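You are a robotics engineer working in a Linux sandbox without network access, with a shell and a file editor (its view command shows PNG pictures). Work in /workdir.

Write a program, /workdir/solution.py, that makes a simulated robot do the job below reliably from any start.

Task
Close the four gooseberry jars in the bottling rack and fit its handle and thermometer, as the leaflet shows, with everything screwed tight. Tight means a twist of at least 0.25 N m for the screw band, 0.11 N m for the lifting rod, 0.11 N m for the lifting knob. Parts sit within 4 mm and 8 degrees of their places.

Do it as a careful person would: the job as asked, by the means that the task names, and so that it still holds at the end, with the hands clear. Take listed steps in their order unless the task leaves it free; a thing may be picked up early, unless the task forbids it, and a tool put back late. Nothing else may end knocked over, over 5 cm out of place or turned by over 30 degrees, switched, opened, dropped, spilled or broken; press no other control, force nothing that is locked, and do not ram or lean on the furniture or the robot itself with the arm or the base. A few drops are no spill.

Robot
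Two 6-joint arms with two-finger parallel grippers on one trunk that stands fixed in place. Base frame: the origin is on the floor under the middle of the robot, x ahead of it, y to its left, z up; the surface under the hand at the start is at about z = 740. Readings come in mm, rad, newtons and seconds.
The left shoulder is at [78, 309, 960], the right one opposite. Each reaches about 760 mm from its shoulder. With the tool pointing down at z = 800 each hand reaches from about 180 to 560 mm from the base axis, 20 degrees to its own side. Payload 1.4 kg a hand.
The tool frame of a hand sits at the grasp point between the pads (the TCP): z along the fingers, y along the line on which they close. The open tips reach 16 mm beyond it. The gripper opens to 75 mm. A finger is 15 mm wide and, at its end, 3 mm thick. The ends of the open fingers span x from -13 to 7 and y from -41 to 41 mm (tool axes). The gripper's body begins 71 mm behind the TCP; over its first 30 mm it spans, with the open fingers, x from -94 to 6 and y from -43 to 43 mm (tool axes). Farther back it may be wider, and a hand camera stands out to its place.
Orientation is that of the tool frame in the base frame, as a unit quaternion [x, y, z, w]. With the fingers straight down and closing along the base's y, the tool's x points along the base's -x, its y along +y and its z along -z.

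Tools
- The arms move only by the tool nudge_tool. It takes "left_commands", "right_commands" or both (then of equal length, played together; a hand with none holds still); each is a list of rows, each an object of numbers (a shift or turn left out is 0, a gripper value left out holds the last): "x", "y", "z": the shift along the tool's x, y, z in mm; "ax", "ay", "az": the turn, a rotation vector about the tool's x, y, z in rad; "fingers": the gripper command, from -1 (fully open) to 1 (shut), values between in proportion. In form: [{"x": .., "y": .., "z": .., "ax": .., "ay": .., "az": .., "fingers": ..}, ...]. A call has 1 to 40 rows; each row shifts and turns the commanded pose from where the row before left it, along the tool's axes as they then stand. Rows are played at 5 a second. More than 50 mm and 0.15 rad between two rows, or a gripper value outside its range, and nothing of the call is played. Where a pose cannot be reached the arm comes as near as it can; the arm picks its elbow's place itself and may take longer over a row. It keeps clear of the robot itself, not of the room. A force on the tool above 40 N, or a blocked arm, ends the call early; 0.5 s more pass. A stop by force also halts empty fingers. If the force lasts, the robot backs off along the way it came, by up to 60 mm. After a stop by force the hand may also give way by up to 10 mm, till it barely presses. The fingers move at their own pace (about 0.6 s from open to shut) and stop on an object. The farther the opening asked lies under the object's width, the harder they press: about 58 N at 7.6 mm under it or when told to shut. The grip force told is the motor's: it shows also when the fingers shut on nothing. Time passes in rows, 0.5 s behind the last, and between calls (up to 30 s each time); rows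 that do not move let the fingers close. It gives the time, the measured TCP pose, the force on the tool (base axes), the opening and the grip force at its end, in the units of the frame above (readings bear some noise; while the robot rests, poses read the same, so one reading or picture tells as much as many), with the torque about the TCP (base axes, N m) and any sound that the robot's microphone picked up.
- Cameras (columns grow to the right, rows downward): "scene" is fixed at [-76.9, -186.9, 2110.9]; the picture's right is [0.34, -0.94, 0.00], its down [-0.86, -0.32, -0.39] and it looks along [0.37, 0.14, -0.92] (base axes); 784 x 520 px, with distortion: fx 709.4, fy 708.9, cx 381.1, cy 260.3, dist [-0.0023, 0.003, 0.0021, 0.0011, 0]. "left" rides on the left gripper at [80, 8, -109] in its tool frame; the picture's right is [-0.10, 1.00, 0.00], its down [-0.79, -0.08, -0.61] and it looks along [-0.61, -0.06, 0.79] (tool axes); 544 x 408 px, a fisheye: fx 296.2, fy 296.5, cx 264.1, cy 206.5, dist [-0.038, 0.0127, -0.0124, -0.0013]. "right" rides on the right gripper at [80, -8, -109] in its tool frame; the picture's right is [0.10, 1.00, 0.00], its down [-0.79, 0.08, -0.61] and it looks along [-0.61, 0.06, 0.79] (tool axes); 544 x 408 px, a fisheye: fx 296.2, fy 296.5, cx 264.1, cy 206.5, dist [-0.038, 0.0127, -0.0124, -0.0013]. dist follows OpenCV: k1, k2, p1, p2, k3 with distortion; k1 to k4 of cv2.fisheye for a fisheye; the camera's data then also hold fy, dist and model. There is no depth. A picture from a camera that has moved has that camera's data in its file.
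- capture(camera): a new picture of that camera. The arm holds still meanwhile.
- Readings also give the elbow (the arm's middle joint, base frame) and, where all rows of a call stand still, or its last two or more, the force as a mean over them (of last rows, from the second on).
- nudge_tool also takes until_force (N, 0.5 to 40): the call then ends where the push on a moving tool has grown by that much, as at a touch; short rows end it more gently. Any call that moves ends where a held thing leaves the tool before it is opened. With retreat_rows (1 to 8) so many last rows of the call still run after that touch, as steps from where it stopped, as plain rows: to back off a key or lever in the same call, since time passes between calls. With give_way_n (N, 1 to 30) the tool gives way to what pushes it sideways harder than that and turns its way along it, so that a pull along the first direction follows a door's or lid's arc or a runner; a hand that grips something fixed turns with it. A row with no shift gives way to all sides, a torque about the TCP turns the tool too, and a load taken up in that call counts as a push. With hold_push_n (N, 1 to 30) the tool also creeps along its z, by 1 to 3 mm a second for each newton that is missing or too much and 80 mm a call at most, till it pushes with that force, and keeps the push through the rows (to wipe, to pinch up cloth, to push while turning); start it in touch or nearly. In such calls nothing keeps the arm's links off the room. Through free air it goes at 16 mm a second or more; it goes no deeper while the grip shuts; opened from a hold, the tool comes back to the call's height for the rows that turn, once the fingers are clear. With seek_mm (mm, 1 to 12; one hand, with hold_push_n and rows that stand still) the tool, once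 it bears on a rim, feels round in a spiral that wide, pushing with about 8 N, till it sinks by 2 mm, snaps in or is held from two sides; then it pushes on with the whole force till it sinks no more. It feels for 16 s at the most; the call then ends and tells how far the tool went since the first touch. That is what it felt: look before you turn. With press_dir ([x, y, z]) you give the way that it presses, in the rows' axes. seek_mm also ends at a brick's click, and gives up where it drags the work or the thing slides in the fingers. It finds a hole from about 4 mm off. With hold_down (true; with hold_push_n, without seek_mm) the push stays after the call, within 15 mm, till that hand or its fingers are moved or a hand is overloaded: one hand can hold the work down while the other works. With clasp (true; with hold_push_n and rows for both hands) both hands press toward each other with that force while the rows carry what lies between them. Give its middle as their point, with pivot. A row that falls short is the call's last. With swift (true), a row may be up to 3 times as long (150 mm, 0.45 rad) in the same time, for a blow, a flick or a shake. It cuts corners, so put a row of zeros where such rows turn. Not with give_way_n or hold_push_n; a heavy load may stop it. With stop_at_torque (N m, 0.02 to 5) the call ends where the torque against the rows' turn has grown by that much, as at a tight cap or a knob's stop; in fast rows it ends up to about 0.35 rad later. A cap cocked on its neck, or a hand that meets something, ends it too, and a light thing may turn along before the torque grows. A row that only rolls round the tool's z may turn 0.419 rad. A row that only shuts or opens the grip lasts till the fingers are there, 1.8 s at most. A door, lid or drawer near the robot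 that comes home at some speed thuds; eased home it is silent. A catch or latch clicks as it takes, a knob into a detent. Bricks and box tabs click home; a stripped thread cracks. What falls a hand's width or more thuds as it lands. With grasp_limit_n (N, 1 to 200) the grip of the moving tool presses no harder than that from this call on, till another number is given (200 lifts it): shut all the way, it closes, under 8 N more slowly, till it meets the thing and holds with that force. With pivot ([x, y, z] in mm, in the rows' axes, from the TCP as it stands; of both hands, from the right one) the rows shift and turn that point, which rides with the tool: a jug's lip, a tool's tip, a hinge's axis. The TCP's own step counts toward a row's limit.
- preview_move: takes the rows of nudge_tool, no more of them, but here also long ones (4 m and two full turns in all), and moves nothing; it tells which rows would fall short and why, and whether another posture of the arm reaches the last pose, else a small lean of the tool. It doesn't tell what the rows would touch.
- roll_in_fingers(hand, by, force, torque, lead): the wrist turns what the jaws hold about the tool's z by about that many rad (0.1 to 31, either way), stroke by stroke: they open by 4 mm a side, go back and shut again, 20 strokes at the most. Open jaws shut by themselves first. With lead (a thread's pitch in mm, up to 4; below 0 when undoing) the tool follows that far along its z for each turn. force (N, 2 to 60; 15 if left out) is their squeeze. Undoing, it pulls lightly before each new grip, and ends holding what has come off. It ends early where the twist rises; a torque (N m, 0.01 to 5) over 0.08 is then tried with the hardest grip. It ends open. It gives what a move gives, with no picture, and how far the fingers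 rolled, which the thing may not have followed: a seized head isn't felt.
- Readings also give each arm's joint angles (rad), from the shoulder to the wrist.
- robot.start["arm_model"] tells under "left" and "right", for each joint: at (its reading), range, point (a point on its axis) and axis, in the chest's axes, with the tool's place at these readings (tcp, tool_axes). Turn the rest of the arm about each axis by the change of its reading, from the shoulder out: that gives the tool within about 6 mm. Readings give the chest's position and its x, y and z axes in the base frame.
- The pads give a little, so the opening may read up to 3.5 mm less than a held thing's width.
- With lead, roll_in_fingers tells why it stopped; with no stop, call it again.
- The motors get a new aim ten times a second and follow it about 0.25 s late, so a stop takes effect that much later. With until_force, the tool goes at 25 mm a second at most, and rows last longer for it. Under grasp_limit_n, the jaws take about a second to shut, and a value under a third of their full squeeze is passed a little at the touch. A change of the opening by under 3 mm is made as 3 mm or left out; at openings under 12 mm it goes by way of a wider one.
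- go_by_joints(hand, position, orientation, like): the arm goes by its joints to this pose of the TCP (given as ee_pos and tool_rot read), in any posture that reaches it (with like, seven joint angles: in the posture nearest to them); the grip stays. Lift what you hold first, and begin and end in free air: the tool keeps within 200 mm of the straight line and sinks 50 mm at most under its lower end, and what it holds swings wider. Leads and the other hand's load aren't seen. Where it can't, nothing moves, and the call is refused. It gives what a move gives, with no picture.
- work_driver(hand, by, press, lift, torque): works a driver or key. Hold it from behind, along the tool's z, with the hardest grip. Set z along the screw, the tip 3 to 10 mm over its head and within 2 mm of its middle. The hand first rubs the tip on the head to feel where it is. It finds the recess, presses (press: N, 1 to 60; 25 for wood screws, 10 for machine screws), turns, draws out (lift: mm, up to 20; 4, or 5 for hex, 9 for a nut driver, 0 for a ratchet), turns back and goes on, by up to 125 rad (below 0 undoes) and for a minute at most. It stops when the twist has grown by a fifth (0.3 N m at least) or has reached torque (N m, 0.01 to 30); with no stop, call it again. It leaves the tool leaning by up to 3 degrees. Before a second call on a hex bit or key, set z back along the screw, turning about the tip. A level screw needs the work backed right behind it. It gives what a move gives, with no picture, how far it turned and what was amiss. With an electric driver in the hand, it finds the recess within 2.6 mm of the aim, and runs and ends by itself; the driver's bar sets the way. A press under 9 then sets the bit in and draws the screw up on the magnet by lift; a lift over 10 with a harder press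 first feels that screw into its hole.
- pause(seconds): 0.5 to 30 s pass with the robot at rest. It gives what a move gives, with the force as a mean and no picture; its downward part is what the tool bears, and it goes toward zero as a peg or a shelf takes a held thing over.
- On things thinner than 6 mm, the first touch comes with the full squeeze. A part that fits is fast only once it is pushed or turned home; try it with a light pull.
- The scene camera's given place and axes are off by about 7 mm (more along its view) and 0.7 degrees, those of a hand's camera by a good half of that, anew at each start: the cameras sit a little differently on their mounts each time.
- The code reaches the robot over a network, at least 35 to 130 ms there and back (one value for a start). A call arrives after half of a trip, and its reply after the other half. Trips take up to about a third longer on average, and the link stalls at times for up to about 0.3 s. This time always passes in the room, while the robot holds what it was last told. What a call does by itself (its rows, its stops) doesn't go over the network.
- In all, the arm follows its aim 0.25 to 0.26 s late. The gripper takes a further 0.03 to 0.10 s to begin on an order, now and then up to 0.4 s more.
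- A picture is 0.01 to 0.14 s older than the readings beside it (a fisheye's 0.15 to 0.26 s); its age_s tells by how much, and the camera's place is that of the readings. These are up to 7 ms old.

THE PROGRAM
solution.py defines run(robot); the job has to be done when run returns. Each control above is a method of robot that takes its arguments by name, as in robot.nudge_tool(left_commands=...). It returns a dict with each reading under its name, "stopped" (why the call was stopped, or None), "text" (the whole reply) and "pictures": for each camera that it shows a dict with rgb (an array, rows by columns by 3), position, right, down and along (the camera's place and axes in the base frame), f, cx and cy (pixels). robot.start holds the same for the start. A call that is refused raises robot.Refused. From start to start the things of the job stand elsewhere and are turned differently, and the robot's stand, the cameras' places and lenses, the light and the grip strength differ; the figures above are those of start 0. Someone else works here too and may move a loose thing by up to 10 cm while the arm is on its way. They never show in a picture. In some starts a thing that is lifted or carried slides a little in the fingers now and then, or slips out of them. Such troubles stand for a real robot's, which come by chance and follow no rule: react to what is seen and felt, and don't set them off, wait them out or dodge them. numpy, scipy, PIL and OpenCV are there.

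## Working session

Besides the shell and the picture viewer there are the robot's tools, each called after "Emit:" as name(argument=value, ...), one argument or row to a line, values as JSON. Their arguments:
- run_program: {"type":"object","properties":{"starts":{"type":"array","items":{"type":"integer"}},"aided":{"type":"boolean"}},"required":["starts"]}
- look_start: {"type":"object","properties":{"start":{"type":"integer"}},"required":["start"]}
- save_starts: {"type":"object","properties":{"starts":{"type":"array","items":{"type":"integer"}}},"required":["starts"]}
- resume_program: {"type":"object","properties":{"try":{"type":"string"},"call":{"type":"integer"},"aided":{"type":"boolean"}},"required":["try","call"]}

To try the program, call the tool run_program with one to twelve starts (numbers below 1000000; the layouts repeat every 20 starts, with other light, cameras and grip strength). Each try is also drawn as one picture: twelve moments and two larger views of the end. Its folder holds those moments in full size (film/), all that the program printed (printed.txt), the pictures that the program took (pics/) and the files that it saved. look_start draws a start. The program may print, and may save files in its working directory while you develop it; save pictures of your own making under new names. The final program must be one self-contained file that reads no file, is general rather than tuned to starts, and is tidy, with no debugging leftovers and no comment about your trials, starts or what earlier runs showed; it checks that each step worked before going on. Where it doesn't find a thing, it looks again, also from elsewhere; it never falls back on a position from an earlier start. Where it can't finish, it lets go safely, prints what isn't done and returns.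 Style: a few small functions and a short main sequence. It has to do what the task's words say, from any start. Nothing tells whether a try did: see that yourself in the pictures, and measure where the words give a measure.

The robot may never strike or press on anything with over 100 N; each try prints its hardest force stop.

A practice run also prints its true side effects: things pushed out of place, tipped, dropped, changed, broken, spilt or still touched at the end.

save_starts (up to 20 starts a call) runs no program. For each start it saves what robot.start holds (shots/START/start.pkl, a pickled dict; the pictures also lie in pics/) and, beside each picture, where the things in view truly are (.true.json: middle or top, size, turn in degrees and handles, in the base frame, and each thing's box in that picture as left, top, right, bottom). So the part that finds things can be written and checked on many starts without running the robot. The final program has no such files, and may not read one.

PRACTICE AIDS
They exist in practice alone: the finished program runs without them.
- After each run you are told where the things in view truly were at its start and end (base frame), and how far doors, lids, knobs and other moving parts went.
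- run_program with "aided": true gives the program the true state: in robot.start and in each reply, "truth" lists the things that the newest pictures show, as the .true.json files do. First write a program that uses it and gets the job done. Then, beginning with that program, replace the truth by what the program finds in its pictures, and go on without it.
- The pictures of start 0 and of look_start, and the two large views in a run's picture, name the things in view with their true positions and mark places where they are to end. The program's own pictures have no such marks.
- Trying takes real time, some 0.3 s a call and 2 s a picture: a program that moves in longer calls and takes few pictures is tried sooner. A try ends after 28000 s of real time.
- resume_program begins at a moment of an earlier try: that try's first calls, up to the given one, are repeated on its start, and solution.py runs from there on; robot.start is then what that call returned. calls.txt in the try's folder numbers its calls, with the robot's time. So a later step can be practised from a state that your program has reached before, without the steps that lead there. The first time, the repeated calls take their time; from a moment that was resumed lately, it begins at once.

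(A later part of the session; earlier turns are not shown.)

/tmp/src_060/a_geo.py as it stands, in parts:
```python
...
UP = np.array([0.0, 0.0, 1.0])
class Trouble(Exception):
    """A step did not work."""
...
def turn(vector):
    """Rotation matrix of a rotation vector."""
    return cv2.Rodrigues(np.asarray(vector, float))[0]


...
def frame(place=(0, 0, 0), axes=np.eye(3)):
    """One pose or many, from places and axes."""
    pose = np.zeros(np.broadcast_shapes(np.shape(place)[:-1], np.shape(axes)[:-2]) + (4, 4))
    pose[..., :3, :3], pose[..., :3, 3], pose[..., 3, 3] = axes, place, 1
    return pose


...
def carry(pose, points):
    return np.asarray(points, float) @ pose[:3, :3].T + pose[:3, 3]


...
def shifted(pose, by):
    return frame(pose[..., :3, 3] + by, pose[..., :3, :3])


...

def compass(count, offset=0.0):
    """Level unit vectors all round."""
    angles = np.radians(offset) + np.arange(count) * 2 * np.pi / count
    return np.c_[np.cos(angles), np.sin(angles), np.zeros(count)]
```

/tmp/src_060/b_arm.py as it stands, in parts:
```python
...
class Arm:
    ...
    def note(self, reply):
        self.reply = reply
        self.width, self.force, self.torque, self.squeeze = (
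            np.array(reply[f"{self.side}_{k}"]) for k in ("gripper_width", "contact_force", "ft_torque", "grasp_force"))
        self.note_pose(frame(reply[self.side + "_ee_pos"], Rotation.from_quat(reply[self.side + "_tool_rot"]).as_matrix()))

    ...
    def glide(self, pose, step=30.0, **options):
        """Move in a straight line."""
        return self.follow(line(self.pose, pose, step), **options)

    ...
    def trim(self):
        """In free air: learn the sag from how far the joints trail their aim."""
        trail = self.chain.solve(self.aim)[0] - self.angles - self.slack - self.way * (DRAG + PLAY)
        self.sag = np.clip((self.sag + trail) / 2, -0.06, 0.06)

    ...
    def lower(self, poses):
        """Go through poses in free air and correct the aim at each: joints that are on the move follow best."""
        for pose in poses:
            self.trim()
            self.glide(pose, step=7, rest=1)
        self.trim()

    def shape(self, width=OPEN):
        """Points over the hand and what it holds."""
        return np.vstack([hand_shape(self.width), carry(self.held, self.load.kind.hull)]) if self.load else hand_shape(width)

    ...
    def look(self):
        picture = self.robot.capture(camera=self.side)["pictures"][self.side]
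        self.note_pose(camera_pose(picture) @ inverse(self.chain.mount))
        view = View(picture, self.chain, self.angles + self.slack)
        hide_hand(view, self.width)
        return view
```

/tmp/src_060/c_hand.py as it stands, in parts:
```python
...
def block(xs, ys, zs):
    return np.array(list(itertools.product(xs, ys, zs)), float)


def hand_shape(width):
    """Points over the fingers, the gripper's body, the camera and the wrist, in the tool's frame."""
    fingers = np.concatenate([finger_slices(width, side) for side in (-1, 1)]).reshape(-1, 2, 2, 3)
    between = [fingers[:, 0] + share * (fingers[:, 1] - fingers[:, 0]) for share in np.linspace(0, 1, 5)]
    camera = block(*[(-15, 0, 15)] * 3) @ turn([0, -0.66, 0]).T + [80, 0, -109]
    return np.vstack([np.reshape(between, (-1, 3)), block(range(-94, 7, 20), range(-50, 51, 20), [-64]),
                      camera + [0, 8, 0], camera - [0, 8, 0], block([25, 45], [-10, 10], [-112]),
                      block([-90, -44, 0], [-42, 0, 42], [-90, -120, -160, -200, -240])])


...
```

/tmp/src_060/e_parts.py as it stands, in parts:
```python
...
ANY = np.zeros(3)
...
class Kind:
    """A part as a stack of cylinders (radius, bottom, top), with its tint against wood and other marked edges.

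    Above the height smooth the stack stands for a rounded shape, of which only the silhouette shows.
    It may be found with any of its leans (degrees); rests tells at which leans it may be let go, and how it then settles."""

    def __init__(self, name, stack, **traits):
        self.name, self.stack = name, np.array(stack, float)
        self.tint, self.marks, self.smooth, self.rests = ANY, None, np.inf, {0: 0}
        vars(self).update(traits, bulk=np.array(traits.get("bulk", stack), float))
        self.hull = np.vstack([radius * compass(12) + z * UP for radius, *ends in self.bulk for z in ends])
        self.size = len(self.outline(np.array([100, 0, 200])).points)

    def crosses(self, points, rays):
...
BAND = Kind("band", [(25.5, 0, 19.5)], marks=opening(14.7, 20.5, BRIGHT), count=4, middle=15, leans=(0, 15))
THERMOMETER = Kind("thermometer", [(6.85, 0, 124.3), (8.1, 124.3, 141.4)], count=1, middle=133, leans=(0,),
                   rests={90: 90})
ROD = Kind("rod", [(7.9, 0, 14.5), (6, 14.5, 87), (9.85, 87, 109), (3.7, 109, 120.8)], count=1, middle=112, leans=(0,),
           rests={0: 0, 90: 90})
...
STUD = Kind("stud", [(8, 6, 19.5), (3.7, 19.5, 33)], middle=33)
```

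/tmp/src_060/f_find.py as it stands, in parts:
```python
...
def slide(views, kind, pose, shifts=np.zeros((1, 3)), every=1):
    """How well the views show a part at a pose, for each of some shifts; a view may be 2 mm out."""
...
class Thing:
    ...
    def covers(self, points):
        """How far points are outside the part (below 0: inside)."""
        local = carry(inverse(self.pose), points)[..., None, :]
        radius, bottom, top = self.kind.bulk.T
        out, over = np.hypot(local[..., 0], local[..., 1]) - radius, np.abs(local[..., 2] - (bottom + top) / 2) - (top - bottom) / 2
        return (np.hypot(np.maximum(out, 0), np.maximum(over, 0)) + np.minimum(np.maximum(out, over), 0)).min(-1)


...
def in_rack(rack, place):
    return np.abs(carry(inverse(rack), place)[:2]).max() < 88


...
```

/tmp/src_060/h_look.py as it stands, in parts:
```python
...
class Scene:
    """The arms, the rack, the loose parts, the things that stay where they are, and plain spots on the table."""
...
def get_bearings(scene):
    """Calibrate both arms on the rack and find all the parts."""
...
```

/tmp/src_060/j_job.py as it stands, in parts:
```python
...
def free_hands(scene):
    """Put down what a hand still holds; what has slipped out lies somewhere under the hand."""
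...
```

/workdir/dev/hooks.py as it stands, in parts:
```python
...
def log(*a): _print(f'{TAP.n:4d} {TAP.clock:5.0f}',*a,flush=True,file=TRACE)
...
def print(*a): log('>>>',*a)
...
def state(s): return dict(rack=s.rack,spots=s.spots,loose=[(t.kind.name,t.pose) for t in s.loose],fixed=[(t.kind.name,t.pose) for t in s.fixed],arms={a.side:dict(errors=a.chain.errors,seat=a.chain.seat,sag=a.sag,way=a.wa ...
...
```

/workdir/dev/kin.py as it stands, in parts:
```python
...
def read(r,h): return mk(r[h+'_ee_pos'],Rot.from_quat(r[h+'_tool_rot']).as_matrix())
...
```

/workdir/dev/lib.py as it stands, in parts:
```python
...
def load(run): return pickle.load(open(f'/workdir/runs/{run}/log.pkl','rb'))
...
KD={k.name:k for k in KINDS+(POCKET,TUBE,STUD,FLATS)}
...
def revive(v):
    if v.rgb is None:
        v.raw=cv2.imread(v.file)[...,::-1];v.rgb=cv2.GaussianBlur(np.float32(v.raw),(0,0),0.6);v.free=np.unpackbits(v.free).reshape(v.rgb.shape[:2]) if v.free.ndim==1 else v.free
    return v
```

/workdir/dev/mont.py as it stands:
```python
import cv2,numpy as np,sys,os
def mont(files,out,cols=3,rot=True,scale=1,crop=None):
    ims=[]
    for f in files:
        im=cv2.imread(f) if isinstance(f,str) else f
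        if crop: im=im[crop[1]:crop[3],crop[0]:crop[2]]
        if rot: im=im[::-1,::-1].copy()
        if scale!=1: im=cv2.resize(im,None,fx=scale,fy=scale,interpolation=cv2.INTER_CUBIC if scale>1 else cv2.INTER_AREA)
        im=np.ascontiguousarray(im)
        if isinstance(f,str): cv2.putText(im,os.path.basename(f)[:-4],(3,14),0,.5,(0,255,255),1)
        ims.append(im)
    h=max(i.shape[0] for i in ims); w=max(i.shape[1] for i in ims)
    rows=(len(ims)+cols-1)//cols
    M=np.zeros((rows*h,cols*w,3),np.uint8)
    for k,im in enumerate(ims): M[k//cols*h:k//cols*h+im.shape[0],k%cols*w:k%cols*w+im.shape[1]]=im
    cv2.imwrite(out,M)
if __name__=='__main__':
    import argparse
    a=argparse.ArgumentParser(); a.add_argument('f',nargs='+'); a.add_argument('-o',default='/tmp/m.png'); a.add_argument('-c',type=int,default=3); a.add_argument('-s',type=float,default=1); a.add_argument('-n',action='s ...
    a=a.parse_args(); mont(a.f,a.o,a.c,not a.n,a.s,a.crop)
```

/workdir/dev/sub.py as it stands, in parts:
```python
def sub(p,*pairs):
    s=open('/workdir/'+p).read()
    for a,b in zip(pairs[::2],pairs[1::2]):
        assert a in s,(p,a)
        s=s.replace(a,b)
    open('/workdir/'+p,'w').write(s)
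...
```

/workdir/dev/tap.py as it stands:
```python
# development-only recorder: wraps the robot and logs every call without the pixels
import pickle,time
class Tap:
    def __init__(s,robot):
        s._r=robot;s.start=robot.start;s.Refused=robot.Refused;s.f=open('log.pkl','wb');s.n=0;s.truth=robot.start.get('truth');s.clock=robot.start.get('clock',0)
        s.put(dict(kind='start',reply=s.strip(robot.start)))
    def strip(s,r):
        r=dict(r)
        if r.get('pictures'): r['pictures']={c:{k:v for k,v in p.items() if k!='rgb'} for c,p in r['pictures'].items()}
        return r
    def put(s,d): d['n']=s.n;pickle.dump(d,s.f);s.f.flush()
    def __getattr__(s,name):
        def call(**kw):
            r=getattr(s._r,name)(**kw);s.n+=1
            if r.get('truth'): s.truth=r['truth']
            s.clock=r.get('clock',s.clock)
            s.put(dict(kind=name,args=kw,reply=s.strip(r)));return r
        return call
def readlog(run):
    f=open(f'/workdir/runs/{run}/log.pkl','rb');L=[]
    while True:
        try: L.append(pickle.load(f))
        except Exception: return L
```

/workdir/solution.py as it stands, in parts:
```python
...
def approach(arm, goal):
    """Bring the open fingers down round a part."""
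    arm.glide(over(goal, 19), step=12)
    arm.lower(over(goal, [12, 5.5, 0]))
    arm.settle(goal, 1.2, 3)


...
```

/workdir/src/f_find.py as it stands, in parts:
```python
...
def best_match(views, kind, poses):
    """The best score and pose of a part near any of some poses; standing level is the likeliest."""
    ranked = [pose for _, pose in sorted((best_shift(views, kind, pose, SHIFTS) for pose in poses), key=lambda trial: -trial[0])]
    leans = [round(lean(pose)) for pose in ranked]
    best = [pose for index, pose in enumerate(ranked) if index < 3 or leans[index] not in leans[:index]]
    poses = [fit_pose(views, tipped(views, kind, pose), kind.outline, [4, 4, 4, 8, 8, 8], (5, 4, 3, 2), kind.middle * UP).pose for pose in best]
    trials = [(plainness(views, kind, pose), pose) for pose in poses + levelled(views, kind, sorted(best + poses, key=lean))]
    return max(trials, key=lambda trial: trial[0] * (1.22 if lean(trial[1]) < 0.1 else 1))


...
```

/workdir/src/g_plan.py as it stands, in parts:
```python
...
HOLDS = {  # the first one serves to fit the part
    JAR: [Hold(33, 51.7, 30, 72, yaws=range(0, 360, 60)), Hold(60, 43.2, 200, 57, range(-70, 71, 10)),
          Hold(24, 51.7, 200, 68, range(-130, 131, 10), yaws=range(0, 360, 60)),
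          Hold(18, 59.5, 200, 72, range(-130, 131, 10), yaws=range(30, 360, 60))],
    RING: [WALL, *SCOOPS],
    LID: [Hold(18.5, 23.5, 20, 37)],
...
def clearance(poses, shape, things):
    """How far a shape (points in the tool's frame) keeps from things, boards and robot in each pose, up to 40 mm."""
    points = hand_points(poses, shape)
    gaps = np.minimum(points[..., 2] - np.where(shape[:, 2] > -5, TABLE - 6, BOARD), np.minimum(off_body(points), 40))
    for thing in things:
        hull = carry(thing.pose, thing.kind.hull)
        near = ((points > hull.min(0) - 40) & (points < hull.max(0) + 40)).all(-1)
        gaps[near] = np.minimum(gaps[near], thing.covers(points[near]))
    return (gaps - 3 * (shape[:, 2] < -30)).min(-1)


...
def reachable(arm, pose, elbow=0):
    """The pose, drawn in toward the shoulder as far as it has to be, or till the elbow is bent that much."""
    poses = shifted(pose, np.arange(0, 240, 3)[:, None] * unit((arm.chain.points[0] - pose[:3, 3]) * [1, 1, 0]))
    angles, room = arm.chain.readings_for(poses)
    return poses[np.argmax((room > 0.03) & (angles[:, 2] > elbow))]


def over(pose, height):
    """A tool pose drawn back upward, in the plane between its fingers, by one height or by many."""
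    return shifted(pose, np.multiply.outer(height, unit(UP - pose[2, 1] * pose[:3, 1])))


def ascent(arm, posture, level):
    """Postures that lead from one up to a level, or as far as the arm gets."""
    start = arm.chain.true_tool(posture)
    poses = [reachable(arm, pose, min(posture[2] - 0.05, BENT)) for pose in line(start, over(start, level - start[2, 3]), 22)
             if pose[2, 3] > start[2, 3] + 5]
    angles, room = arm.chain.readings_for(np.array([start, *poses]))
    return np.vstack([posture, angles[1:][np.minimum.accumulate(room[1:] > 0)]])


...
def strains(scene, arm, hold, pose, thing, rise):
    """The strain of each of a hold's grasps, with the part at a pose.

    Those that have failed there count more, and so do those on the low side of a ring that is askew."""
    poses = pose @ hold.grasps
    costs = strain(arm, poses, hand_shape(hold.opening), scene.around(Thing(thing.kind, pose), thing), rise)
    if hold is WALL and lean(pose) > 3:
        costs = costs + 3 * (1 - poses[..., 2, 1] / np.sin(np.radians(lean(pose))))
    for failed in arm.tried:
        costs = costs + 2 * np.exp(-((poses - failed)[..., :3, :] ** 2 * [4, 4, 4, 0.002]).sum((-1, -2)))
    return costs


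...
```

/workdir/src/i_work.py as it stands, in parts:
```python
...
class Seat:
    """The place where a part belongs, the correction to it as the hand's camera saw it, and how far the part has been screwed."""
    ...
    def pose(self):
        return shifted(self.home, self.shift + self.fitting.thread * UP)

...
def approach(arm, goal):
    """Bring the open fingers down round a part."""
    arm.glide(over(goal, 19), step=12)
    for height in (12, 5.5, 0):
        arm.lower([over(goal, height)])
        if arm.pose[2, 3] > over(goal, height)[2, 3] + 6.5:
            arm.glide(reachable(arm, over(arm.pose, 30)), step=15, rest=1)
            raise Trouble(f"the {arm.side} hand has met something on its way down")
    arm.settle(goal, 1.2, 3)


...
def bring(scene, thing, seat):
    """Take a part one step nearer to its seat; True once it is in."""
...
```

```bash
cd /workdir; cat > /tmp/a.py <<'E'
from sub import *
sub('src/i_work.py','''    for height in (12, 5.5, 0):
        arm.lower([over(goal, height)])
        if arm.pose[2, 3] > over(goal, height)[2, 3] + 6.5:
            arm.glide(reachable(arm, over(arm.pose, 30)), step=15, rest=1)
            raise Trouble(f"the {arm.side} hand has met something on its way down")
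''','''    arm.lower(over(goal, [12, 5.5, 0]))
''')
sub('src/b_arm.py','''            self.glide(pose, step=7, rest=1)
        self.trim()
''','''            self.glide(pose, step=7, rest=1)
            if self.pose[2, 3] > pose[2, 3] + 7:
                self.glide(over(self.pose, 25), step=10, rest=1)
                raise Trouble(f"the {self.side} hand has met something on its way down")
        self.trim()
''')
s=open('/workdir/src/g_plan.py').read();i=s.index('def over(');j=s.index('def ascent');f=s[i:j]
sub('src/g_plan.py',f,'','''thing.covers(points[near]))''','''thing.covers(points[near]) - thing.kind.berth)''','[4, 4, 4, 0.002]','[2, 2, 2, 0.002]')
sub('src/a_geo.py','def compass',f+'def compass')
sub('src/c_hand.py','block([25, 45], [-10, 10], [-112]),','block([22, 40, 58], [-16, 0, 16], [-108]),\n                      block([6], range(-42, 43, 21), [-80, -100]),')
sub('src/e_parts.py','''and how it then settles."""''','''and how it then settles.
    A slender part needs a berth (mm) from the hand, and cannot stand aslant: poise favours its upright pose."""''',
'''self.tint, self.marks, self.smooth, self.rests = ANY, None, np.inf, {0: 0}''','''self.tint, self.marks, self.smooth, self.rests, self.berth, self.poise = ANY, None, np.inf, {0: 0}, 0, 1.22''',
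'''rests={90: 90})''','''rests={90: 90}, berth=6, poise=2)''','''leans=(0,),
           rests={0: 0, 90: 90})''','''leans=(0,),
           rests={0: 0, 90: 90}, berth=6, poise=2)''')
sub('src/f_find.py','(1.22 if lean','(kind.poise if lean')
E
dev/py /tmp/a.py; sed -n 18,28p src/c_hand.py
cat > /tmp/rodtest.py <<'E'
# repeated rod insertion
_press=press
def press(arm,goal,h):
    r=_press(arm,goal,h);return r
_touch=touch
def touch(arm,goal,start):
    r=_touch(arm,goal,start);v=arm.look();note('touch',part=arm.load.kind.name,goal=goal,height=r,held=arm.held,views=[v.n]);log('  TOUCH',round(r,1));return r
def run(robot):
    global TAP
    TAP=Tap(robot);s=Scene(TAP);get_bearings(s)
    stud=[t for t in s.fixed if t.kind is STUD][0];rod=[t for t in s.loose if t.kind is ROD][0]
    lg=globals()['let_go']
    class In(Exception): pass
    def keep(arm,hold):
        if arm.load and in_rack(s.rack,arm.load.place): raise In()
        lg(arm,hold)
    globals()['let_go']=keep
    for k in range(4):
        seat=Seat(ROD,stud);note('state',part='rod',**state(s));log('== rod',k)
        try:
            free_hands(s)
            bring(s,rod,seat)
        except In:
            arm=[a for a in s.arms if a.load][0];log('>>> IN');v=arm.look();note('in',part='rod',goal=seat.pose,held=arm.held,views=[v.n])
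            arm.glide(shifted(arm.pose,25*UP),step=8,rest=1);rod.pose=arm.pose@arm.held
        except Trouble as e: log('>>>',e)
    free_hands(s)
E
python build.py dev /tmp/rodtest.py
```

```text
def hand_shape(width):
    """Points over the fingers, the gripper's body, the camera and the wrist, in the tool's frame."""
    fingers = np.concatenate([finger_slices(width, side) for side in (-1, 1)]).reshape(-1, 2, 2, 3)
    between = [fingers[:, 0] + share * (fingers[:, 1] - fingers[:, 0]) for share in np.linspace(0, 1, 5)]
    camera = block(*[(-15, 0, 15)] * 3) @ turn([0, -0.66, 0]).T + [80, 0, -109]
    return np.vstack([np.reshape(between, (-1, 3)), block(range(-94, 7, 20), range(-50, 51, 20), [-64]),
                      camera + [0, 8, 0], camera - [0, 8, 0], block([22, 40, 58], [-16, 0, 16], [-108]),
                      block([6], range(-42, 43, 21), [-80, -100]),
                      block([-90, -44, 0], [-42, 0, 42], [-90, -120, -160, -200, -240])])

2145 lines
```

```bash
cd /workdir; cat > /tmp/a.py <<'E'
from lib import *
np.set_printoptions(precision=1)
D=pickle.load(open('/tmp/rods.pkl','rb'));Z=[]
for x in D:
    if x['part']!='rod': continue
    v=revive(x['view']);K=KD[x['part']];h=HOLDS[K][0].height;own=copy.copy(v);own.pose=v.mount;H=x['held'];pad=carry(H,h*UP)
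    depths=np.arange(-2,13);shifts=-np.outer(depths,v.tool[2,:3]*[1,0,1]);sw=np.arange(-8,8.1,1.)
    P=[frame(pad,turn([0,np.radians(a),0])@H[:3,:3])@frame(-h*UP) for a in sw]
    S=np.array([slide([own],K,p,shifts)-.004*abs(depths) for p in P]);i,j=np.unravel_index(S.argmax(),S.shape)
    print(x['run'][2:],v.n,sw[i],depths[j],f'{S.max():.2f} gain {S.max()-S[8].max():.3f}',np.round(100*S.max(1)).astype(int))
E
dev/py /tmp/a.py | tr -s ' '
```

```text
9_start20 814 1.0 0 0.22 gain 0.010 [ 8 10 12 14 14 16 18 18 21 22 18 17 17 16 15 13 13]
9_start20 818 0.0 0 0.19 gain 0.000 [ 8 9 10 10 10 12 12 14 19 18 17 14 13 12 12 11 11]
9_start22 1188 0.0 0 0.19 gain 0.000 [11 13 13 13 15 17 17 17 19 16 14 12 10 10 9 8 7]
9_start22 1192 0.0 0 0.13 gain 0.000 [10 9 7 6 8 8 10 11 13 10 7 7 6 5 4 4 5]
9_start26 889 -1.0 0 0.15 gain 0.008 [ 2 3 5 8 9 10 12 15 14 12 10 9 9 7 7 6 5]
9_start26 893 -1.0 0 0.13 gain 0.006 [ 5 7 8 9 10 9 11 13 13 11 9 6 6 6 5 4 3]
9_start27 938 1.0 0 0.12 gain 0.013 [ 2 2 3 5 5 7 9 10 11 12 10 11 9 7 7 7 5]
9_start27 942 0.0 0 0.12 gain 0.000 [ 4 4 5 7 8 6 8 10 12 12 10 9 8 7 7 7 4]
9_start30 933 0.0 0 0.18 gain 0.000 [ 5 5 7 10 11 13 14 15 18 16 15 14 11 11 11 8 7]
9_start30 937 0.0 0 0.14 gain 0.000 [ 3 3 4 7 7 7 9 10 14 11 9 8 8 7 6 5 4]
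9_start31 1020 1.0 0 0.23 gain 0.023 [13 15 15 16 17 17 19 20 20 23 19 17 15 13 12 10 10]
9_start31 1024 0.0 0 0.16 gain 0.000 [12 11 11 12 12 11 13 15 16 13 11 10 8 7 6 5 5]
9_start34 2631 0.0 0 0.23 gain 0.000 [11 13 15 16 18 19 20 21 23 19 16 14 13 12 11 11 10]
9_start34 2635 0.0 0 0.14 gain 0.000 [ 9 9 10 9 9 10 11 14 14 12 10 8 8 6 7 8 9]
9_start35 1014 1.0 0 0.18 gain 0.020 [ 7 8 10 12 13 14 16 16 17 18 17 14 13 13 13 12 11]
9_start35 1018 0.0 0 0.16 gain 0.000 [ 7 8 10 11 11 10 13 14 16 16 15 14 12 10 10 10 8]
9_start36 907 0.0 0 0.21 gain 0.000 [11 11 12 15 17 18 19 19 21 18 15 13 11 11 11 10 9]
9_start36 911 -2.0 0 0.14 gain 0.050 [ 9 9 9 9 10 12 14 12 9 8 7 7 7 6 5 5 5]
9_start53 1819 0.0 0 0.23 gain 0.000 [ 6 9 11 13 15 17 19 19 23 20 17 16 15 13 11 10 10]
9_start53 1823 0.0 0 0.16 gain 0.000 [ 7 10 11 11 10 10 12 14 16 13 10 7 6 6 6 7 7]
0_start20 947 0.0 0 0.20 gain 0.000 [ 8 10 12 13 14 16 18 18 20 19 17 16 15 14 14 12 12]
0_start20 951 -1.0 0 0.17 gain 0.009 [ 9 10 10 10 11 12 15 17 17 17 14 13 13 11 12 11 11]
0_start21 987 0.0 0 0.18 gain 0.000 [ 8 10 12 13 14 15 16 15 18 15 13 12 11 11 10 10 9]
0_start21 991 0.0 0 0.15 gain 0.000 [ 7 8 10 9 8 8 9 12 15 13 11 9 9 8 9 10 8]
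0_start22 1050 0.0 0 0.16 gain 0.000 [ 6 8 9 11 12 14 14 14 16 13 11 10 9 8 7 7 7]
0_start22 1054 -1.0 0 0.10 gain 0.001 [ 5 5 5 4 5 5 7 10 9 7 6 6 5 5 5 5 4]
0_start23 897 -1.0 0 0.13 gain 0.017 [10 10 9 10 12 12 12 13 11 7 6 5 6 6 7 7 7]
0_start23 901 -4.0 0 0.08 gain 0.023 [4 4 5 7 8 7 6 5 6 5 5 3 4 4 3 4 4]
0_start28 827 1.0 0 0.21 gain 0.011 [ 9 9 11 13 15 15 18 19 20 21 17 17 16 14 13 12 13]
0_start28 831 0.0 0 0.16 gain 0.000 [10 12 12 10 10 10 12 15 16 14 12 11 9 8 9 10 9]
0_start32 1050 1.0 0 0.16 gain 0.002 [ 4 6 7 9 11 12 13 14 16 16 14 15 14 12 11 9 8]
0_start32 1054 0.0 0 0.13 gain 0.000 [ 7 8 10 11 10 10 11 12 13 12 11 11 9 8 8 7 6]
0_start34 889 -4.0 0 0.19 gain 0.062 [13 14 15 16 19 17 15 14 12 11 10 10 9 8 8 8 6]
0_start34 893 -5.0 0 0.12 gain 0.026 [ 9 9 12 12 11 9 9 10 10 9 9 9 8 8 6 4 2]
0_start37 933 0.0 0 0.15 gain 0.000 [ 4 5 6 8 9 12 13 13 15 13 11 10 9 8 7 5 5]
0_start37 937 0.0 0 0.10 gain 0.000 [ 3 4 5 5 6 7 7 8 10 9 9 6 6 5 5 6 5]
0_start39 956 0.0 0 0.21 gain 0.000 [ 3 5 7 9 12 14 16 18 21 17 17 17 15 14 12 11 9]
0_start39 960 0.0 0 0.17 gain 0.000 [ 4 5 6 8 9 10 12 14 17 13 11 10 9 10 9 6 4]
0_start53 974 0.0 0 0.24 gain 0.000 [ 7 9 11 12 13 15 18 19 24 22 19 18 17 15 13 11 11]
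0_start53 978 0.0 0 0.16 gain 0.000 [ 8 10 11 10 10 10 11 14 16 14 12 11 9 9 8 9 9]
```

Emit:
run_program(
  starts=[20,21,22,23,28,30,34,53,26,27],
)

```text
start 20: the program ran to its end; ended at 401 s after 257 calls; force stops 0; side effects: none; picture: runs/061_start20/film.png
truly, at the start (base frame, mm): bottling rack middle [437.0, -76.0, 765.0], turned -94.0 degrees; gooseberry jar middle [324.0, -470.0, 776.0], turned 68.0 degrees; rubber ring middle [285.0, 85.0, 764.0], turned -90.0 degrees; glass lid middle [255.0, 27.0, 752.0], turned 80.0 degrees; gooseberry jar middle [611.0, -277.0, 776.0], turned 149.0 degrees; rubber ring middle [360.0, 85.0, 764.0], turned -90.0 degrees; glass lid middle [360.0, 160.0, 761.0], turned -90.0 degrees; gooseberry jar middle [527.0, -476.0, 776.0], turned 65.0 degrees; rubber ring middle [435.0, 85.0, 764.0], turned -90.0 degrees; glass lid middle [435.0, 160.0, 761.0], turned -90.0 degrees; gooseberry jar middle [249.0, -190.0, 776.0], turned -98.0 degrees; rubber ring middle [510.0, 85.0, 764.0], turned -90.0 degrees; glass lid middle [380.0, 293.0, 752.0], turned -110.0 degrees; bottling thermometer middle [510.0, 235.0, 821.0], turned -90.0 degrees; screw band middle [257.0, -346.0, 760.0], turned -45.0 degrees; screw band middle [360.0, -383.0, 760.0], turned -90.0 degrees
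truly, at the end (base frame, mm): bottling rack middle [435.0, -78.0, 765.0], turned -94.0 degrees; gooseberry jar middle [324.0, -470.0, 776.0], turned 68.0 degrees; rubber ring middle [285.0, 85.0, 764.0], turned -90.0 degrees; glass lid middle [255.0, 27.0, 752.0], turned 80.0 degrees; gooseberry jar middle [611.0, -277.0, 776.0], turned 149.0 degrees; rubber ring middle [360.0, 85.0, 764.0], turned -90.0 degrees; glass lid middle [360.0, 160.0, 761.0], turned -90.0 degrees; gooseberry jar middle [527.0, -476.0, 776.0], turned 65.0 degrees; rubber ring middle [435.0, 85.0, 764.0], turned -90.0 degrees; glass lid middle [435.0, 160.0, 761.0], turned -90.0 degrees; gooseberry jar middle [249.0, -190.0, 776.0], turned -98.0 degrees; rubber ring middle [510.0, 85.0, 764.0], turned -90.0 degrees; glass lid middle [380.0, 293.0, 752.0], turned -110.0 degrees; bottling thermometer middle [510.0, 235.0, 821.0], turned -90.0 degrees; screw band middle [257.0, -346.0, 760.0], turned -45.0 degrees; screw band middle [360.0, -383.0, 760.0], turned -90.0 degrees

start 21: the program ran to its end; ended at 231 s after 124 calls; force stops 0; side effects: none; picture: runs/061_start21/film.png
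truly, at the start (base frame, mm): bottling rack middle [434.0, -58.0, 765.0], turned -98.0 degrees; gooseberry jar middle [262.0, -171.0, 782.0], turned -166.0 degrees; rubber ring middle [285.0, 135.0, 764.0], turned -90.0 degrees; glass lid middle [318.0, 343.0, 752.0], turned 130.0 degrees; gooseberry jar middle [353.0, -240.0, 786.0], turned -104.0 degrees; rubber ring middle [360.0, 135.0, 764.0], turned -90.0 degrees; glass lid middle [360.0, 210.0, 761.0], turned -90.0 degrees; gooseberry jar middle [433.0, -239.0, 786.0], turned -70.0 degrees; rubber ring middle [435.0, 135.0, 764.0], turned -90.0 degrees; glass lid middle [435.0, 210.0, 761.0], turned -90.0 degrees; gooseberry jar middle [599.0, -204.0, 776.0], turned -85.0 degrees; rubber ring middle [510.0, 135.0, 764.0], turned -90.0 degrees; glass lid middle [568.0, 129.0, 752.0], turned 2.0 degrees; bottling thermometer middle [510.0, 285.0, 821.0], turned -90.0 degrees; screw band middle [244.0, -272.0, 760.0], turned -175.0 degrees; screw band middle [353.0, -336.0, 760.0], turned -90.0 degrees
truly, at the end (base frame, mm): bottling rack middle [434.0, -58.0, 765.0], turned -98.0 degrees; gooseberry jar middle [262.0, -171.0, 782.0], turned -166.0 degrees; rubber ring middle [285.0, 135.0, 764.0], turned -90.0 degrees; glass lid middle [318.0, 343.0, 752.0], turned 130.0 degrees; gooseberry jar middle [353.0, -240.0, 786.0], turned -104.0 degrees; rubber ring middle [360.0, 135.0, 764.0], turned -90.0 degrees; glass lid middle [360.0, 210.0, 761.0], turned -90.0 degrees; gooseberry jar middle [433.0, -239.0, 786.0], turned -70.0 degrees; rubber ring middle [435.0, 135.0, 764.0], turned -90.0 degrees; glass lid middle [435.0, 210.0, 761.0], turned -90.0 degrees; gooseberry jar middle [599.0, -204.0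, 776.0], turned -85.0 degrees; rubber ring middle [510.0, 135.0, 764.0], turned -90.0 degrees; glass lid middle [568.0, 129.0, 752.0], turned 2.0 degrees; bottling thermometer middle [510.0, 285.0, 821.0], turned -90.0 degrees; screw band middle [244.0, -272.0, 760.0], turned -175.0 degrees; screw band middle [353.0, -336.0, 760.0], turned -90.0 degrees

start 22: the program ran to its end; ended at 289 s after 181 calls; force stops 0; side effects: none; picture: runs/061_start22/film.png
truly, at the start (base frame, mm): bottling rack middle [492.0, -180.0, 765.0], turned -99.0 degrees; gooseberry jar middle [388.0, -350.0, 786.0], turned -111.0 degrees; rubber ring middle [385.0, -15.0, 764.0], turned -90.0 degrees; glass lid middle [512.0, 145.0, 761.0], turned 94.0 degrees; gooseberry jar middle [370.0, -576.0, 776.0], turned -171.0 degrees; rubber ring middle [460.0, -15.0, 764.0], turned -90.0 degrees; glass lid middle [460.0, 60.0, 761.0], turned -90.0 degrees; gooseberry jar middle [594.0, -266.0, 766.0], turned -89.0 degrees; rubber ring middle [535.0, -15.0, 764.0], turned -90.0 degrees; glass lid middle [535.0, 60.0, 761.0], turned -90.0 degrees; gooseberry jar middle [569.0, -549.0, 776.0], turned 118.0 degrees; rubber ring middle [610.0, -15.0, 764.0], turned -90.0 degrees; glass lid middle [532.0, 222.0, 751.0], turned 162.0 degrees; bottling thermometer middle [610.0, 135.0, 821.0], turned -90.0 degrees; screw band middle [385.0, -480.0, 760.0], turned -87.0 degrees; screw band middle [465.0, -476.0, 760.0], turned -87.0 degrees
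truly, at the end (base frame, mm): bottling rack middle [491.0, -181.0, 765.0], turned -99.0 degrees; gooseberry jar middle [388.0, -350.0, 786.0], turned -111.0 degrees; rubber ring middle [385.0, -15.0, 764.0], turned -90.0 degrees; glass lid middle [512.0, 145.0, 761.0], turned 94.0 degrees; gooseberry jar middle [370.0, -576.0, 776.0], turned -171.0 degrees; rubber ring middle [460.0, -15.0, 764.0], turned -90.0 degrees; glass lid middle [460.0, 60.0, 761.0], turned -90.0 degrees; gooseberry jar middle [594.0, -266.0, 766.0], turned -89.0 degrees; rubber ring middle [535.0, -15.0, 764.0], turned -90.0 degrees; glass lid middle [535.0, 60.0, 761.0], turned -90.0 degrees; gooseberry jar middle [569.0, -549.0, 776.0], turned 118.0 degrees; rubber ring middle [610.0, -15.0, 764.0], turned -90.0 degrees; glass lid middle [532.0, 222.0, 751.0], turned 162.0 degrees; bottling thermometer middle [610.0, 135.0, 821.0], turned -90.0 degrees; screw band middle [385.0, -480.0, 760.0], turned -87.0 degrees; screw band middle [465.0, -476.0, 760.0], turned -87.0 degrees

start 23: the program ran to its end; ended at 377 s after 239 calls; force stops 0; side effects: none; picture: runs/061_start23/film.png
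truly, at the start (base frame, mm): bottling rack middle [470.0, -125.0, 765.0], turned -92.0 degrees; gooseberry jar middle [302.0, -300.0, 786.0], turned 66.0 degrees; rubber ring middle [335.0, 35.0, 764.0], turned -90.0 degrees; glass lid middle [598.0, 103.0, 761.0], turned 141.0 degrees; gooseberry jar middle [310.0, -195.0, 776.0], turned -134.0 degrees; rubber ring middle [410.0, 35.0, 764.0], turned -90.0 degrees; glass lid middle [410.0, 110.0, 761.0], turned -90.0 degrees; gooseberry jar middle [299.0, -416.0, 786.0], turned -8.0 degrees; rubber ring middle [485.0, 35.0, 764.0], turned -90.0 degrees; glass lid middle [485.0, 110.0, 761.0], turned -90.0 degrees; gooseberry jar middle [316.0, -523.0, 776.0], turned -48.0 degrees; rubber ring middle [560.0, 35.0, 764.0], turned -90.0 degrees; glass lid middle [548.0, 244.0, 754.0], turned -95.0 degrees; bottling thermometer middle [560.0, 185.0, 821.0], turned -90.0 degrees; screw band middle [389.0, -355.0, 760.0], turned -147.0 degrees; screw band middle [410.0, -433.0, 760.0], turned -90.0 degrees
truly, at the end (base frame, mm): bottling rack middle [472.0, -64.0, 765.0], turned -86.0 degrees; gooseberry jar middle [302.0, -300.0, 786.0], turned 66.0 degrees; rubber ring middle [345.0, 63.0, 764.0], turned -86.0 degrees; glass lid middle [603.0, 146.0, 761.0], turned 144.0 degrees; gooseberry jar middle [310.0, -195.0, 776.0], turned -134.0 degrees; rubber ring middle [420.0, 67.0, 764.0], turned -86.0 degrees; glass lid middle [415.0, 142.0, 761.0], turned -86.0 degrees; gooseberry jar middle [299.0, -416.0, 786.0], turned -8.0 degrees; rubber ring middle [494.0, 72.0, 764.0], turned -87.0 degrees; glass lid middle [490.0, 146.0, 761.0], turned -87.0 degrees; gooseberry jar middle [316.0, -523.0, 776.0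], turned -48.0 degrees; rubber ring middle [569.0, 76.0, 764.0], turned -87.0 degrees; glass lid middle [544.0, 284.0, 752.0], turned -91.0 degrees; bottling thermometer middle [561.0, 227.0, 822.0], turned -86.0 degrees; screw band middle [389.0, -355.0, 760.0], turned -147.0 degrees; screw band middle [410.0, -433.0, 760.0], turned -90.0 degrees

start 28: the program ran to its end; ended at 416 s after 289 calls; force stops 0; side effects: none; picture: runs/061_start28/film.png
truly, at the start (base frame, mm): bottling rack middle [432.0, -98.0, 765.0], turned -89.0 degrees; gooseberry jar middle [384.0, -282.0, 786.0], turned -96.0 degrees; rubber ring middle [285.0, 85.0, 764.0], turned -90.0 degrees; glass lid middle [453.0, 244.0, 761.0], turned 148.0 degrees; gooseberry jar middle [468.0, -476.0, 776.0], turned 79.0 degrees; rubber ring middle [360.0, 85.0, 764.0], turned -90.0 degrees; glass lid middle [360.0, 160.0, 761.0], turned -90.0 degrees; gooseberry jar middle [274.0, -167.0, 776.0], turned 7.0 degrees; rubber ring middle [435.0, 85.0, 764.0], turned -90.0 degrees; glass lid middle [435.0, 160.0, 761.0], turned -90.0 degrees; gooseberry jar middle [586.0, -275.0, 781.0], turned -118.0 degrees; rubber ring middle [510.0, 85.0, 764.0], turned -90.0 degrees; glass lid middle [441.0, 316.0, 751.0], turned 85.0 degrees; bottling thermometer middle [510.0, 235.0, 821.0], turned -90.0 degrees; screw band middle [294.0, -461.0, 750.0], turned 43.0 degrees; screw band middle [360.0, -381.0, 760.0], turned -90.0 degrees
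truly, at the end (base frame, mm): bottling rack middle [424.0, -103.0, 765.0], turned -89.0 degrees; gooseberry jar middle [384.0, -282.0, 786.0], turned -96.0 degrees; rubber ring middle [285.0, 85.0, 764.0], turned -90.0 degrees; glass lid middle [453.0, 244.0, 761.0], turned 148.0 degrees; gooseberry jar middle [468.0, -476.0, 776.0], turned 79.0 degrees; rubber ring middle [360.0, 85.0, 764.0], turned -90.0 degrees; glass lid middle [360.0, 160.0, 761.0], turned -90.0 degrees; gooseberry jar middle [274.0, -167.0, 776.0], turned 7.0 degrees; rubber ring middle [435.0, 85.0, 764.0], turned -90.0 degrees; glass lid middle [435.0, 160.0, 761.0], turned -90.0 degrees; gooseberry jar middle [586.0, -275.0, 781.0], turned -118.0 degrees; rubber ring middle [510.0, 85.0, 764.0], turned -90.0 degrees; glass lid middle [441.0, 316.0, 751.0], turned 85.0 degrees; bottling thermometer middle [510.0, 235.0, 821.0], turned -90.0 degrees; screw band middle [294.0, -461.0, 750.0], turned 43.0 degrees; screw band middle [360.0, -381.0, 760.0], turned -90.0 degrees

start 30: the program ran to its end; ended at 255 s after 136 calls; force stops 0; side effects: none; picture: runs/061_start30/film.png
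truly, at the start (base frame, mm): bottling rack middle [448.0, -35.0, 765.0], turned -93.0 degrees; gooseberry jar middle [310.0, -426.0, 776.0], turned 86.0 degrees; rubber ring middle [335.0, 135.0, 764.0], turned -90.0 degrees; glass lid middle [605.0, 44.0, 751.0], turned -141.0 degrees; gooseberry jar middle [607.0, -75.0, 776.0], turned 99.0 degrees; rubber ring middle [410.0, 135.0, 764.0], turned -90.0 degrees; glass lid middle [410.0, 210.0, 761.0], turned -90.0 degrees; gooseberry jar middle [490.0, -237.0, 786.0], turned -70.0 degrees; rubber ring middle [485.0, 135.0, 764.0], turned -90.0 degrees; glass lid middle [485.0, 210.0, 761.0], turned -90.0 degrees; gooseberry jar middle [618.0, -181.0, 782.0], turned 113.0 degrees; rubber ring middle [560.0, 135.0, 764.0], turned -90.0 degrees; glass lid middle [620.0, 347.0, 751.0], turned 117.0 degrees; bottling thermometer middle [560.0, 285.0, 821.0], turned -90.0 degrees; screw band middle [397.0, -206.0, 760.0], turned -24.0 degrees; screw band middle [410.0, -333.0, 760.0], turned -90.0 degrees
truly, at the end (base frame, mm): bottling rack middle [446.0, -34.0, 765.0], turned -93.0 degrees; gooseberry jar middle [310.0, -426.0, 776.0], turned 86.0 degrees; rubber ring middle [335.0, 135.0, 764.0], turned -90.0 degrees; glass lid middle [605.0, 44.0, 751.0], turned -141.0 degrees; gooseberry jar middle [607.0, -75.0, 776.0], turned 99.0 degrees; rubber ring middle [410.0, 135.0, 764.0], turned -90.0 degrees; glass lid middle [410.0, 210.0, 761.0], turned -90.0 degrees; gooseberry jar middle [490.0, -237.0, 786.0], turned -70.0 degrees; rubber ring middle [485.0, 135.0, 764.0], turned -90.0 degrees; glass lid middle [485.0, 210.0, 761.0], turned -90.0 degrees; gooseberry jar middle [618.0, -181.0, 782.0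], turned 113.0 degrees; rubber ring middle [560.0, 135.0, 764.0], turned -90.0 degrees; glass lid middle [620.0, 347.0, 751.0], turned 117.0 degrees; bottling thermometer middle [560.0, 285.0, 821.0], turned -90.0 degrees; screw band middle [397.0, -206.0, 760.0], turned -24.0 degrees; screw band middle [410.0, -333.0, 760.0], turned -90.0 degrees

start 34: the program ran to its end; ended at 297 s after 173 calls; force stops 0; side effects: br rod on the floor; picture: runs/061_start34/film.png
truly, at the start (base frame, mm): bottling rack middle [536.0, -171.0, 765.0], turned -87.0 degrees; gooseberry jar middle [419.0, -378.0, 786.0], turned -46.0 degrees; rubber ring middle [385.0, -15.0, 764.0], turned -90.0 degrees; glass lid middle [390.0, 192.0, 755.0], turned 163.0 degrees; gooseberry jar middle [370.0, -186.0, 776.0], turned -176.0 degrees; rubber ring middle [460.0, -15.0, 764.0], turned -90.0 degrees; glass lid middle [460.0, 60.0, 761.0], turned -90.0 degrees; gooseberry jar middle [552.0, -407.0, 786.0], turned 178.0 degrees; rubber ring middle [535.0, -15.0, 764.0], turned -90.0 degrees; glass lid middle [535.0, 60.0, 761.0], turned -90.0 degrees; gooseberry jar middle [636.0, -351.0, 786.0], turned -45.0 degrees; rubber ring middle [610.0, -15.0, 764.0], turned -90.0 degrees; glass lid middle [513.0, 213.0, 751.0], turned 94.0 degrees; bottling thermometer middle [610.0, 135.0, 821.0], turned -90.0 degrees; screw band middle [376.0, -544.0, 757.0], turned -152.0 degrees; screw band middle [460.0, -483.0, 760.0], turned -90.0 degrees
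truly, at the end (base frame, mm): bottling rack middle [534.0, -171.0, 765.0], turned -87.0 degrees; gooseberry jar middle [419.0, -378.0, 786.0], turned -46.0 degrees; rubber ring middle [385.0, -16.0, 764.0], turned -90.0 degrees; glass lid middle [391.0, 192.0, 755.0], turned 163.0 degrees; gooseberry jar middle [370.0, -186.0, 776.0], turned -176.0 degrees; rubber ring middle [460.0, -15.0, 764.0], turned -90.0 degrees; glass lid middle [460.0, 60.0, 761.0], turned -90.0 degrees; gooseberry jar middle [552.0, -407.0, 786.0], turned 178.0 degrees; rubber ring middle [535.0, -15.0, 764.0], turned -90.0 degrees; glass lid middle [535.0, 60.0, 761.0], turned -90.0 degrees; gooseberry jar middle [636.0, -351.0, 786.0], turned -45.0 degrees; rubber ring middle [610.0, -15.0, 764.0], turned -90.0 degrees; glass lid middle [513.0, 213.0, 751.0], turned 94.0 degrees; bottling thermometer middle [610.0, 135.0, 821.0], turned -90.0 degrees; screw band middle [376.0, -544.0, 757.0], turned -152.0 degrees; screw band middle [460.0, -483.0, 760.0], turned -90.0 degrees

start 53: the program ran to its end; ended at 230 s after 111 calls; force stops 0; side effects: none; picture: runs/061_start53/film.png
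truly, at the start (base frame, mm): bottling rack middle [458.0, -62.0, 765.0], turned -90.0 degrees; gooseberry jar middle [375.0, -257.0, 786.0], turned -99.0 degrees; rubber ring middle [335.0, 135.0, 764.0], turned -90.0 degrees; glass lid middle [281.0, 301.0, 752.0], turned -100.0 degrees; gooseberry jar middle [584.0, -226.0, 786.0], turned -9.0 degrees; rubber ring middle [410.0, 135.0, 764.0], turned -90.0 degrees; glass lid middle [410.0, 210.0, 761.0], turned -90.0 degrees; gooseberry jar middle [604.0, -128.0, 776.0], turned 164.0 degrees; rubber ring middle [485.0, 135.0, 764.0], turned -90.0 degrees; glass lid middle [485.0, 210.0, 761.0], turned -90.0 degrees; gooseberry jar middle [299.0, -162.0, 776.0], turned 87.0 degrees; rubber ring middle [560.0, 135.0, 764.0], turned -90.0 degrees; glass lid middle [500.0, 377.0, 751.0], turned -165.0 degrees; bottling thermometer middle [560.0, 285.0, 821.0], turned -90.0 degrees; screw band middle [386.0, -421.0, 750.0], turned 176.0 degrees; screw band middle [410.0, -333.0, 760.0], turned -90.0 degrees
truly, at the end (base frame, mm): bottling rack middle [458.0, -62.0, 765.0], turned -90.0 degrees; gooseberry jar middle [375.0, -257.0, 786.0], turned -99.0 degrees; rubber ring middle [335.0, 135.0, 764.0], turned -90.0 degrees; glass lid middle [281.0, 301.0, 752.0], turned -100.0 degrees; gooseberry jar middle [584.0, -226.0, 786.0], turned -9.0 degrees; rubber ring middle [410.0, 135.0, 764.0], turned -90.0 degrees; glass lid middle [410.0, 210.0, 761.0], turned -90.0 degrees; gooseberry jar middle [604.0, -128.0, 776.0], turned 164.0 degrees; rubber ring middle [485.0, 135.0, 764.0], turned -90.0 degrees; glass lid middle [485.0, 210.0, 761.0], turned -90.0 degrees; gooseberry jar middle [299.0, -162.0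, 776.0], turned 87.0 degrees; rubber ring middle [560.0, 135.0, 764.0], turned -90.0 degrees; glass lid middle [500.0, 377.0, 751.0], turned -165.0 degrees; bottling thermometer middle [560.0, 285.0, 821.0], turned -90.0 degrees; screw band middle [386.0, -421.0, 750.0], turned 176.0 degrees; screw band middle [410.0, -333.0, 760.0], turned -90.0 degrees

start 26: the program ran to its end; ended at 401 s after 258 calls; force stops 0; side effects: none; picture: runs/061_start26/film.png
truly, at the start (base frame, mm): bottling rack middle [476.0, 139.0, 765.0], turned -97.0 degrees; gooseberry jar middle [304.0, 224.0, 776.0], turned -103.0 degrees; rubber ring middle [335.0, 335.0, 764.0], turned -90.0 degrees; glass lid middle [350.0, 477.0, 761.0], turned 23.0 degrees; gooseberry jar middle [380.0, -225.0, 776.0], turned -105.0 degrees; rubber ring middle [410.0, 335.0, 764.0], turned -90.0 degrees; glass lid middle [410.0, 410.0, 761.0], turned -90.0 degrees; gooseberry jar middle [514.0, -20.0, 786.0], turned -34.0 degrees; rubber ring middle [485.0, 335.0, 764.0], turned -90.0 degrees; glass lid middle [485.0, 410.0, 761.0], turned -90.0 degrees; gooseberry jar middle [580.0, -223.0, 776.0], turned -125.0 degrees; rubber ring middle [560.0, 335.0, 764.0], turned -90.0 degrees; glass lid middle [489.0, 525.0, 761.0], turned 140.0 degrees; bottling thermometer middle [560.0, 485.0, 821.0], turned -90.0 degrees; screw band middle [330.0, -133.0, 760.0], turned -90.0 degrees; screw band middle [410.0, -133.0, 760.0], turned -90.0 degrees
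truly, at the end (base frame, mm): bottling rack middle [470.0, 141.0, 765.0], turned -96.0 degrees; gooseberry jar middle [304.0, 224.0, 776.0], turned -103.0 degrees; rubber ring middle [335.0, 335.0, 764.0], turned -90.0 degrees; glass lid middle [350.0, 477.0, 761.0], turned 23.0 degrees; gooseberry jar middle [380.0, -225.0, 776.0], turned -105.0 degrees; rubber ring middle [410.0, 335.0, 764.0], turned -90.0 degrees; glass lid middle [410.0, 410.0, 761.0], turned -90.0 degrees; gooseberry jar middle [514.0, -20.0, 786.0], turned -34.0 degrees; rubber ring middle [485.0, 335.0, 764.0], turned -90.0 degrees; glass lid middle [485.0, 410.0, 761.0], turned -90.0 degrees; gooseberry jar middle [580.0, -223.0, 776.0], turned -125.0 degrees; rubber ring middle [560.0, 335.0, 764.0], turned -90.0 degrees; glass lid middle [489.0, 525.0, 761.0], turned 140.0 degrees; bottling thermometer middle [560.0, 485.0, 821.0], turned -90.0 degrees; screw band middle [330.0, -133.0, 760.0], turned -90.0 degrees; screw band middle [410.0, -133.0, 760.0], turned -90.0 degrees

start 27: the program ran to its end; ended at 412 s after 269 calls; force stops 0; side effects: none; picture: runs/061_start27/film.png
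truly, at the start (base frame, mm): bottling rack middle [509.0, 61.0, 765.0], turned -86.0 degrees; gooseberry jar middle [380.0, -137.0, 786.0], turned -82.0 degrees; rubber ring middle [385.0, 235.0, 764.0], turned -90.0 degrees; glass lid middle [652.0, 317.0, 761.0], turned -133.0 degrees; gooseberry jar middle [510.0, -36.0, 773.0], turned -1.0 degrees; rubber ring middle [460.0, 235.0, 764.0], turned -90.0 degrees; glass lid middle [460.0, 310.0, 761.0], turned -90.0 degrees; gooseberry jar middle [716.0, -142.0, 776.0], turned 46.0 degrees; rubber ring middle [535.0, 235.0, 764.0], turned -90.0 degrees; glass lid middle [535.0, 310.0, 761.0], turned -90.0 degrees; gooseberry jar middle [620.0, -137.0, 786.0], turned -90.0 degrees; rubber ring middle [610.0, 235.0, 764.0], turned -90.0 degrees; glass lid middle [671.0, 459.0, 751.0], turned 66.0 degrees; bottling thermometer middle [610.0, 385.0, 821.0], turned -90.0 degrees; screw band middle [359.0, -11.0, 750.0], turned 42.0 degrees; screw band middle [460.0, -233.0, 760.0], turned -90.0 degrees
truly, at the end (base frame, mm): bottling rack middle [425.0, 105.0, 765.0], turned -91.0 degrees; gooseberry jar middle [380.0, -137.0, 786.0], turned -82.0 degrees; rubber ring middle [384.0, 237.0, 764.0], turned -90.0 degrees; glass lid middle [652.0, 317.0, 761.0], turned -133.0 degrees; gooseberry jar middle [466.0, -17.0, 766.0], turned 53.0 degrees; rubber ring middle [459.0, 237.0, 764.0], turned -90.0 degrees; glass lid middle [460.0, 312.0, 761.0], turned -90.0 degrees; gooseberry jar middle [716.0, -142.0, 776.0], turned 46.0 degrees; rubber ring middle [534.0, 236.0, 764.0], turned -90.0 degrees; glass lid middle [535.0, 311.0, 761.0], turned -90.0 degrees; gooseberry jar middle [620.0, -137.0, 786.0],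 turned -90.0 degrees; rubber ring middle [609.0, 236.0, 764.0], turned -90.0 degrees; glass lid middle [671.0, 459.0, 751.0], turned 66.0 degrees; bottling thermometer middle [610.0, 386.0, 821.0], turned -90.0 degrees; screw band middle [349.0, -14.0, 750.0], turned 55.0 degrees; screw band middle [460.0, -233.0, 760.0], turned -90.0 degrees
```

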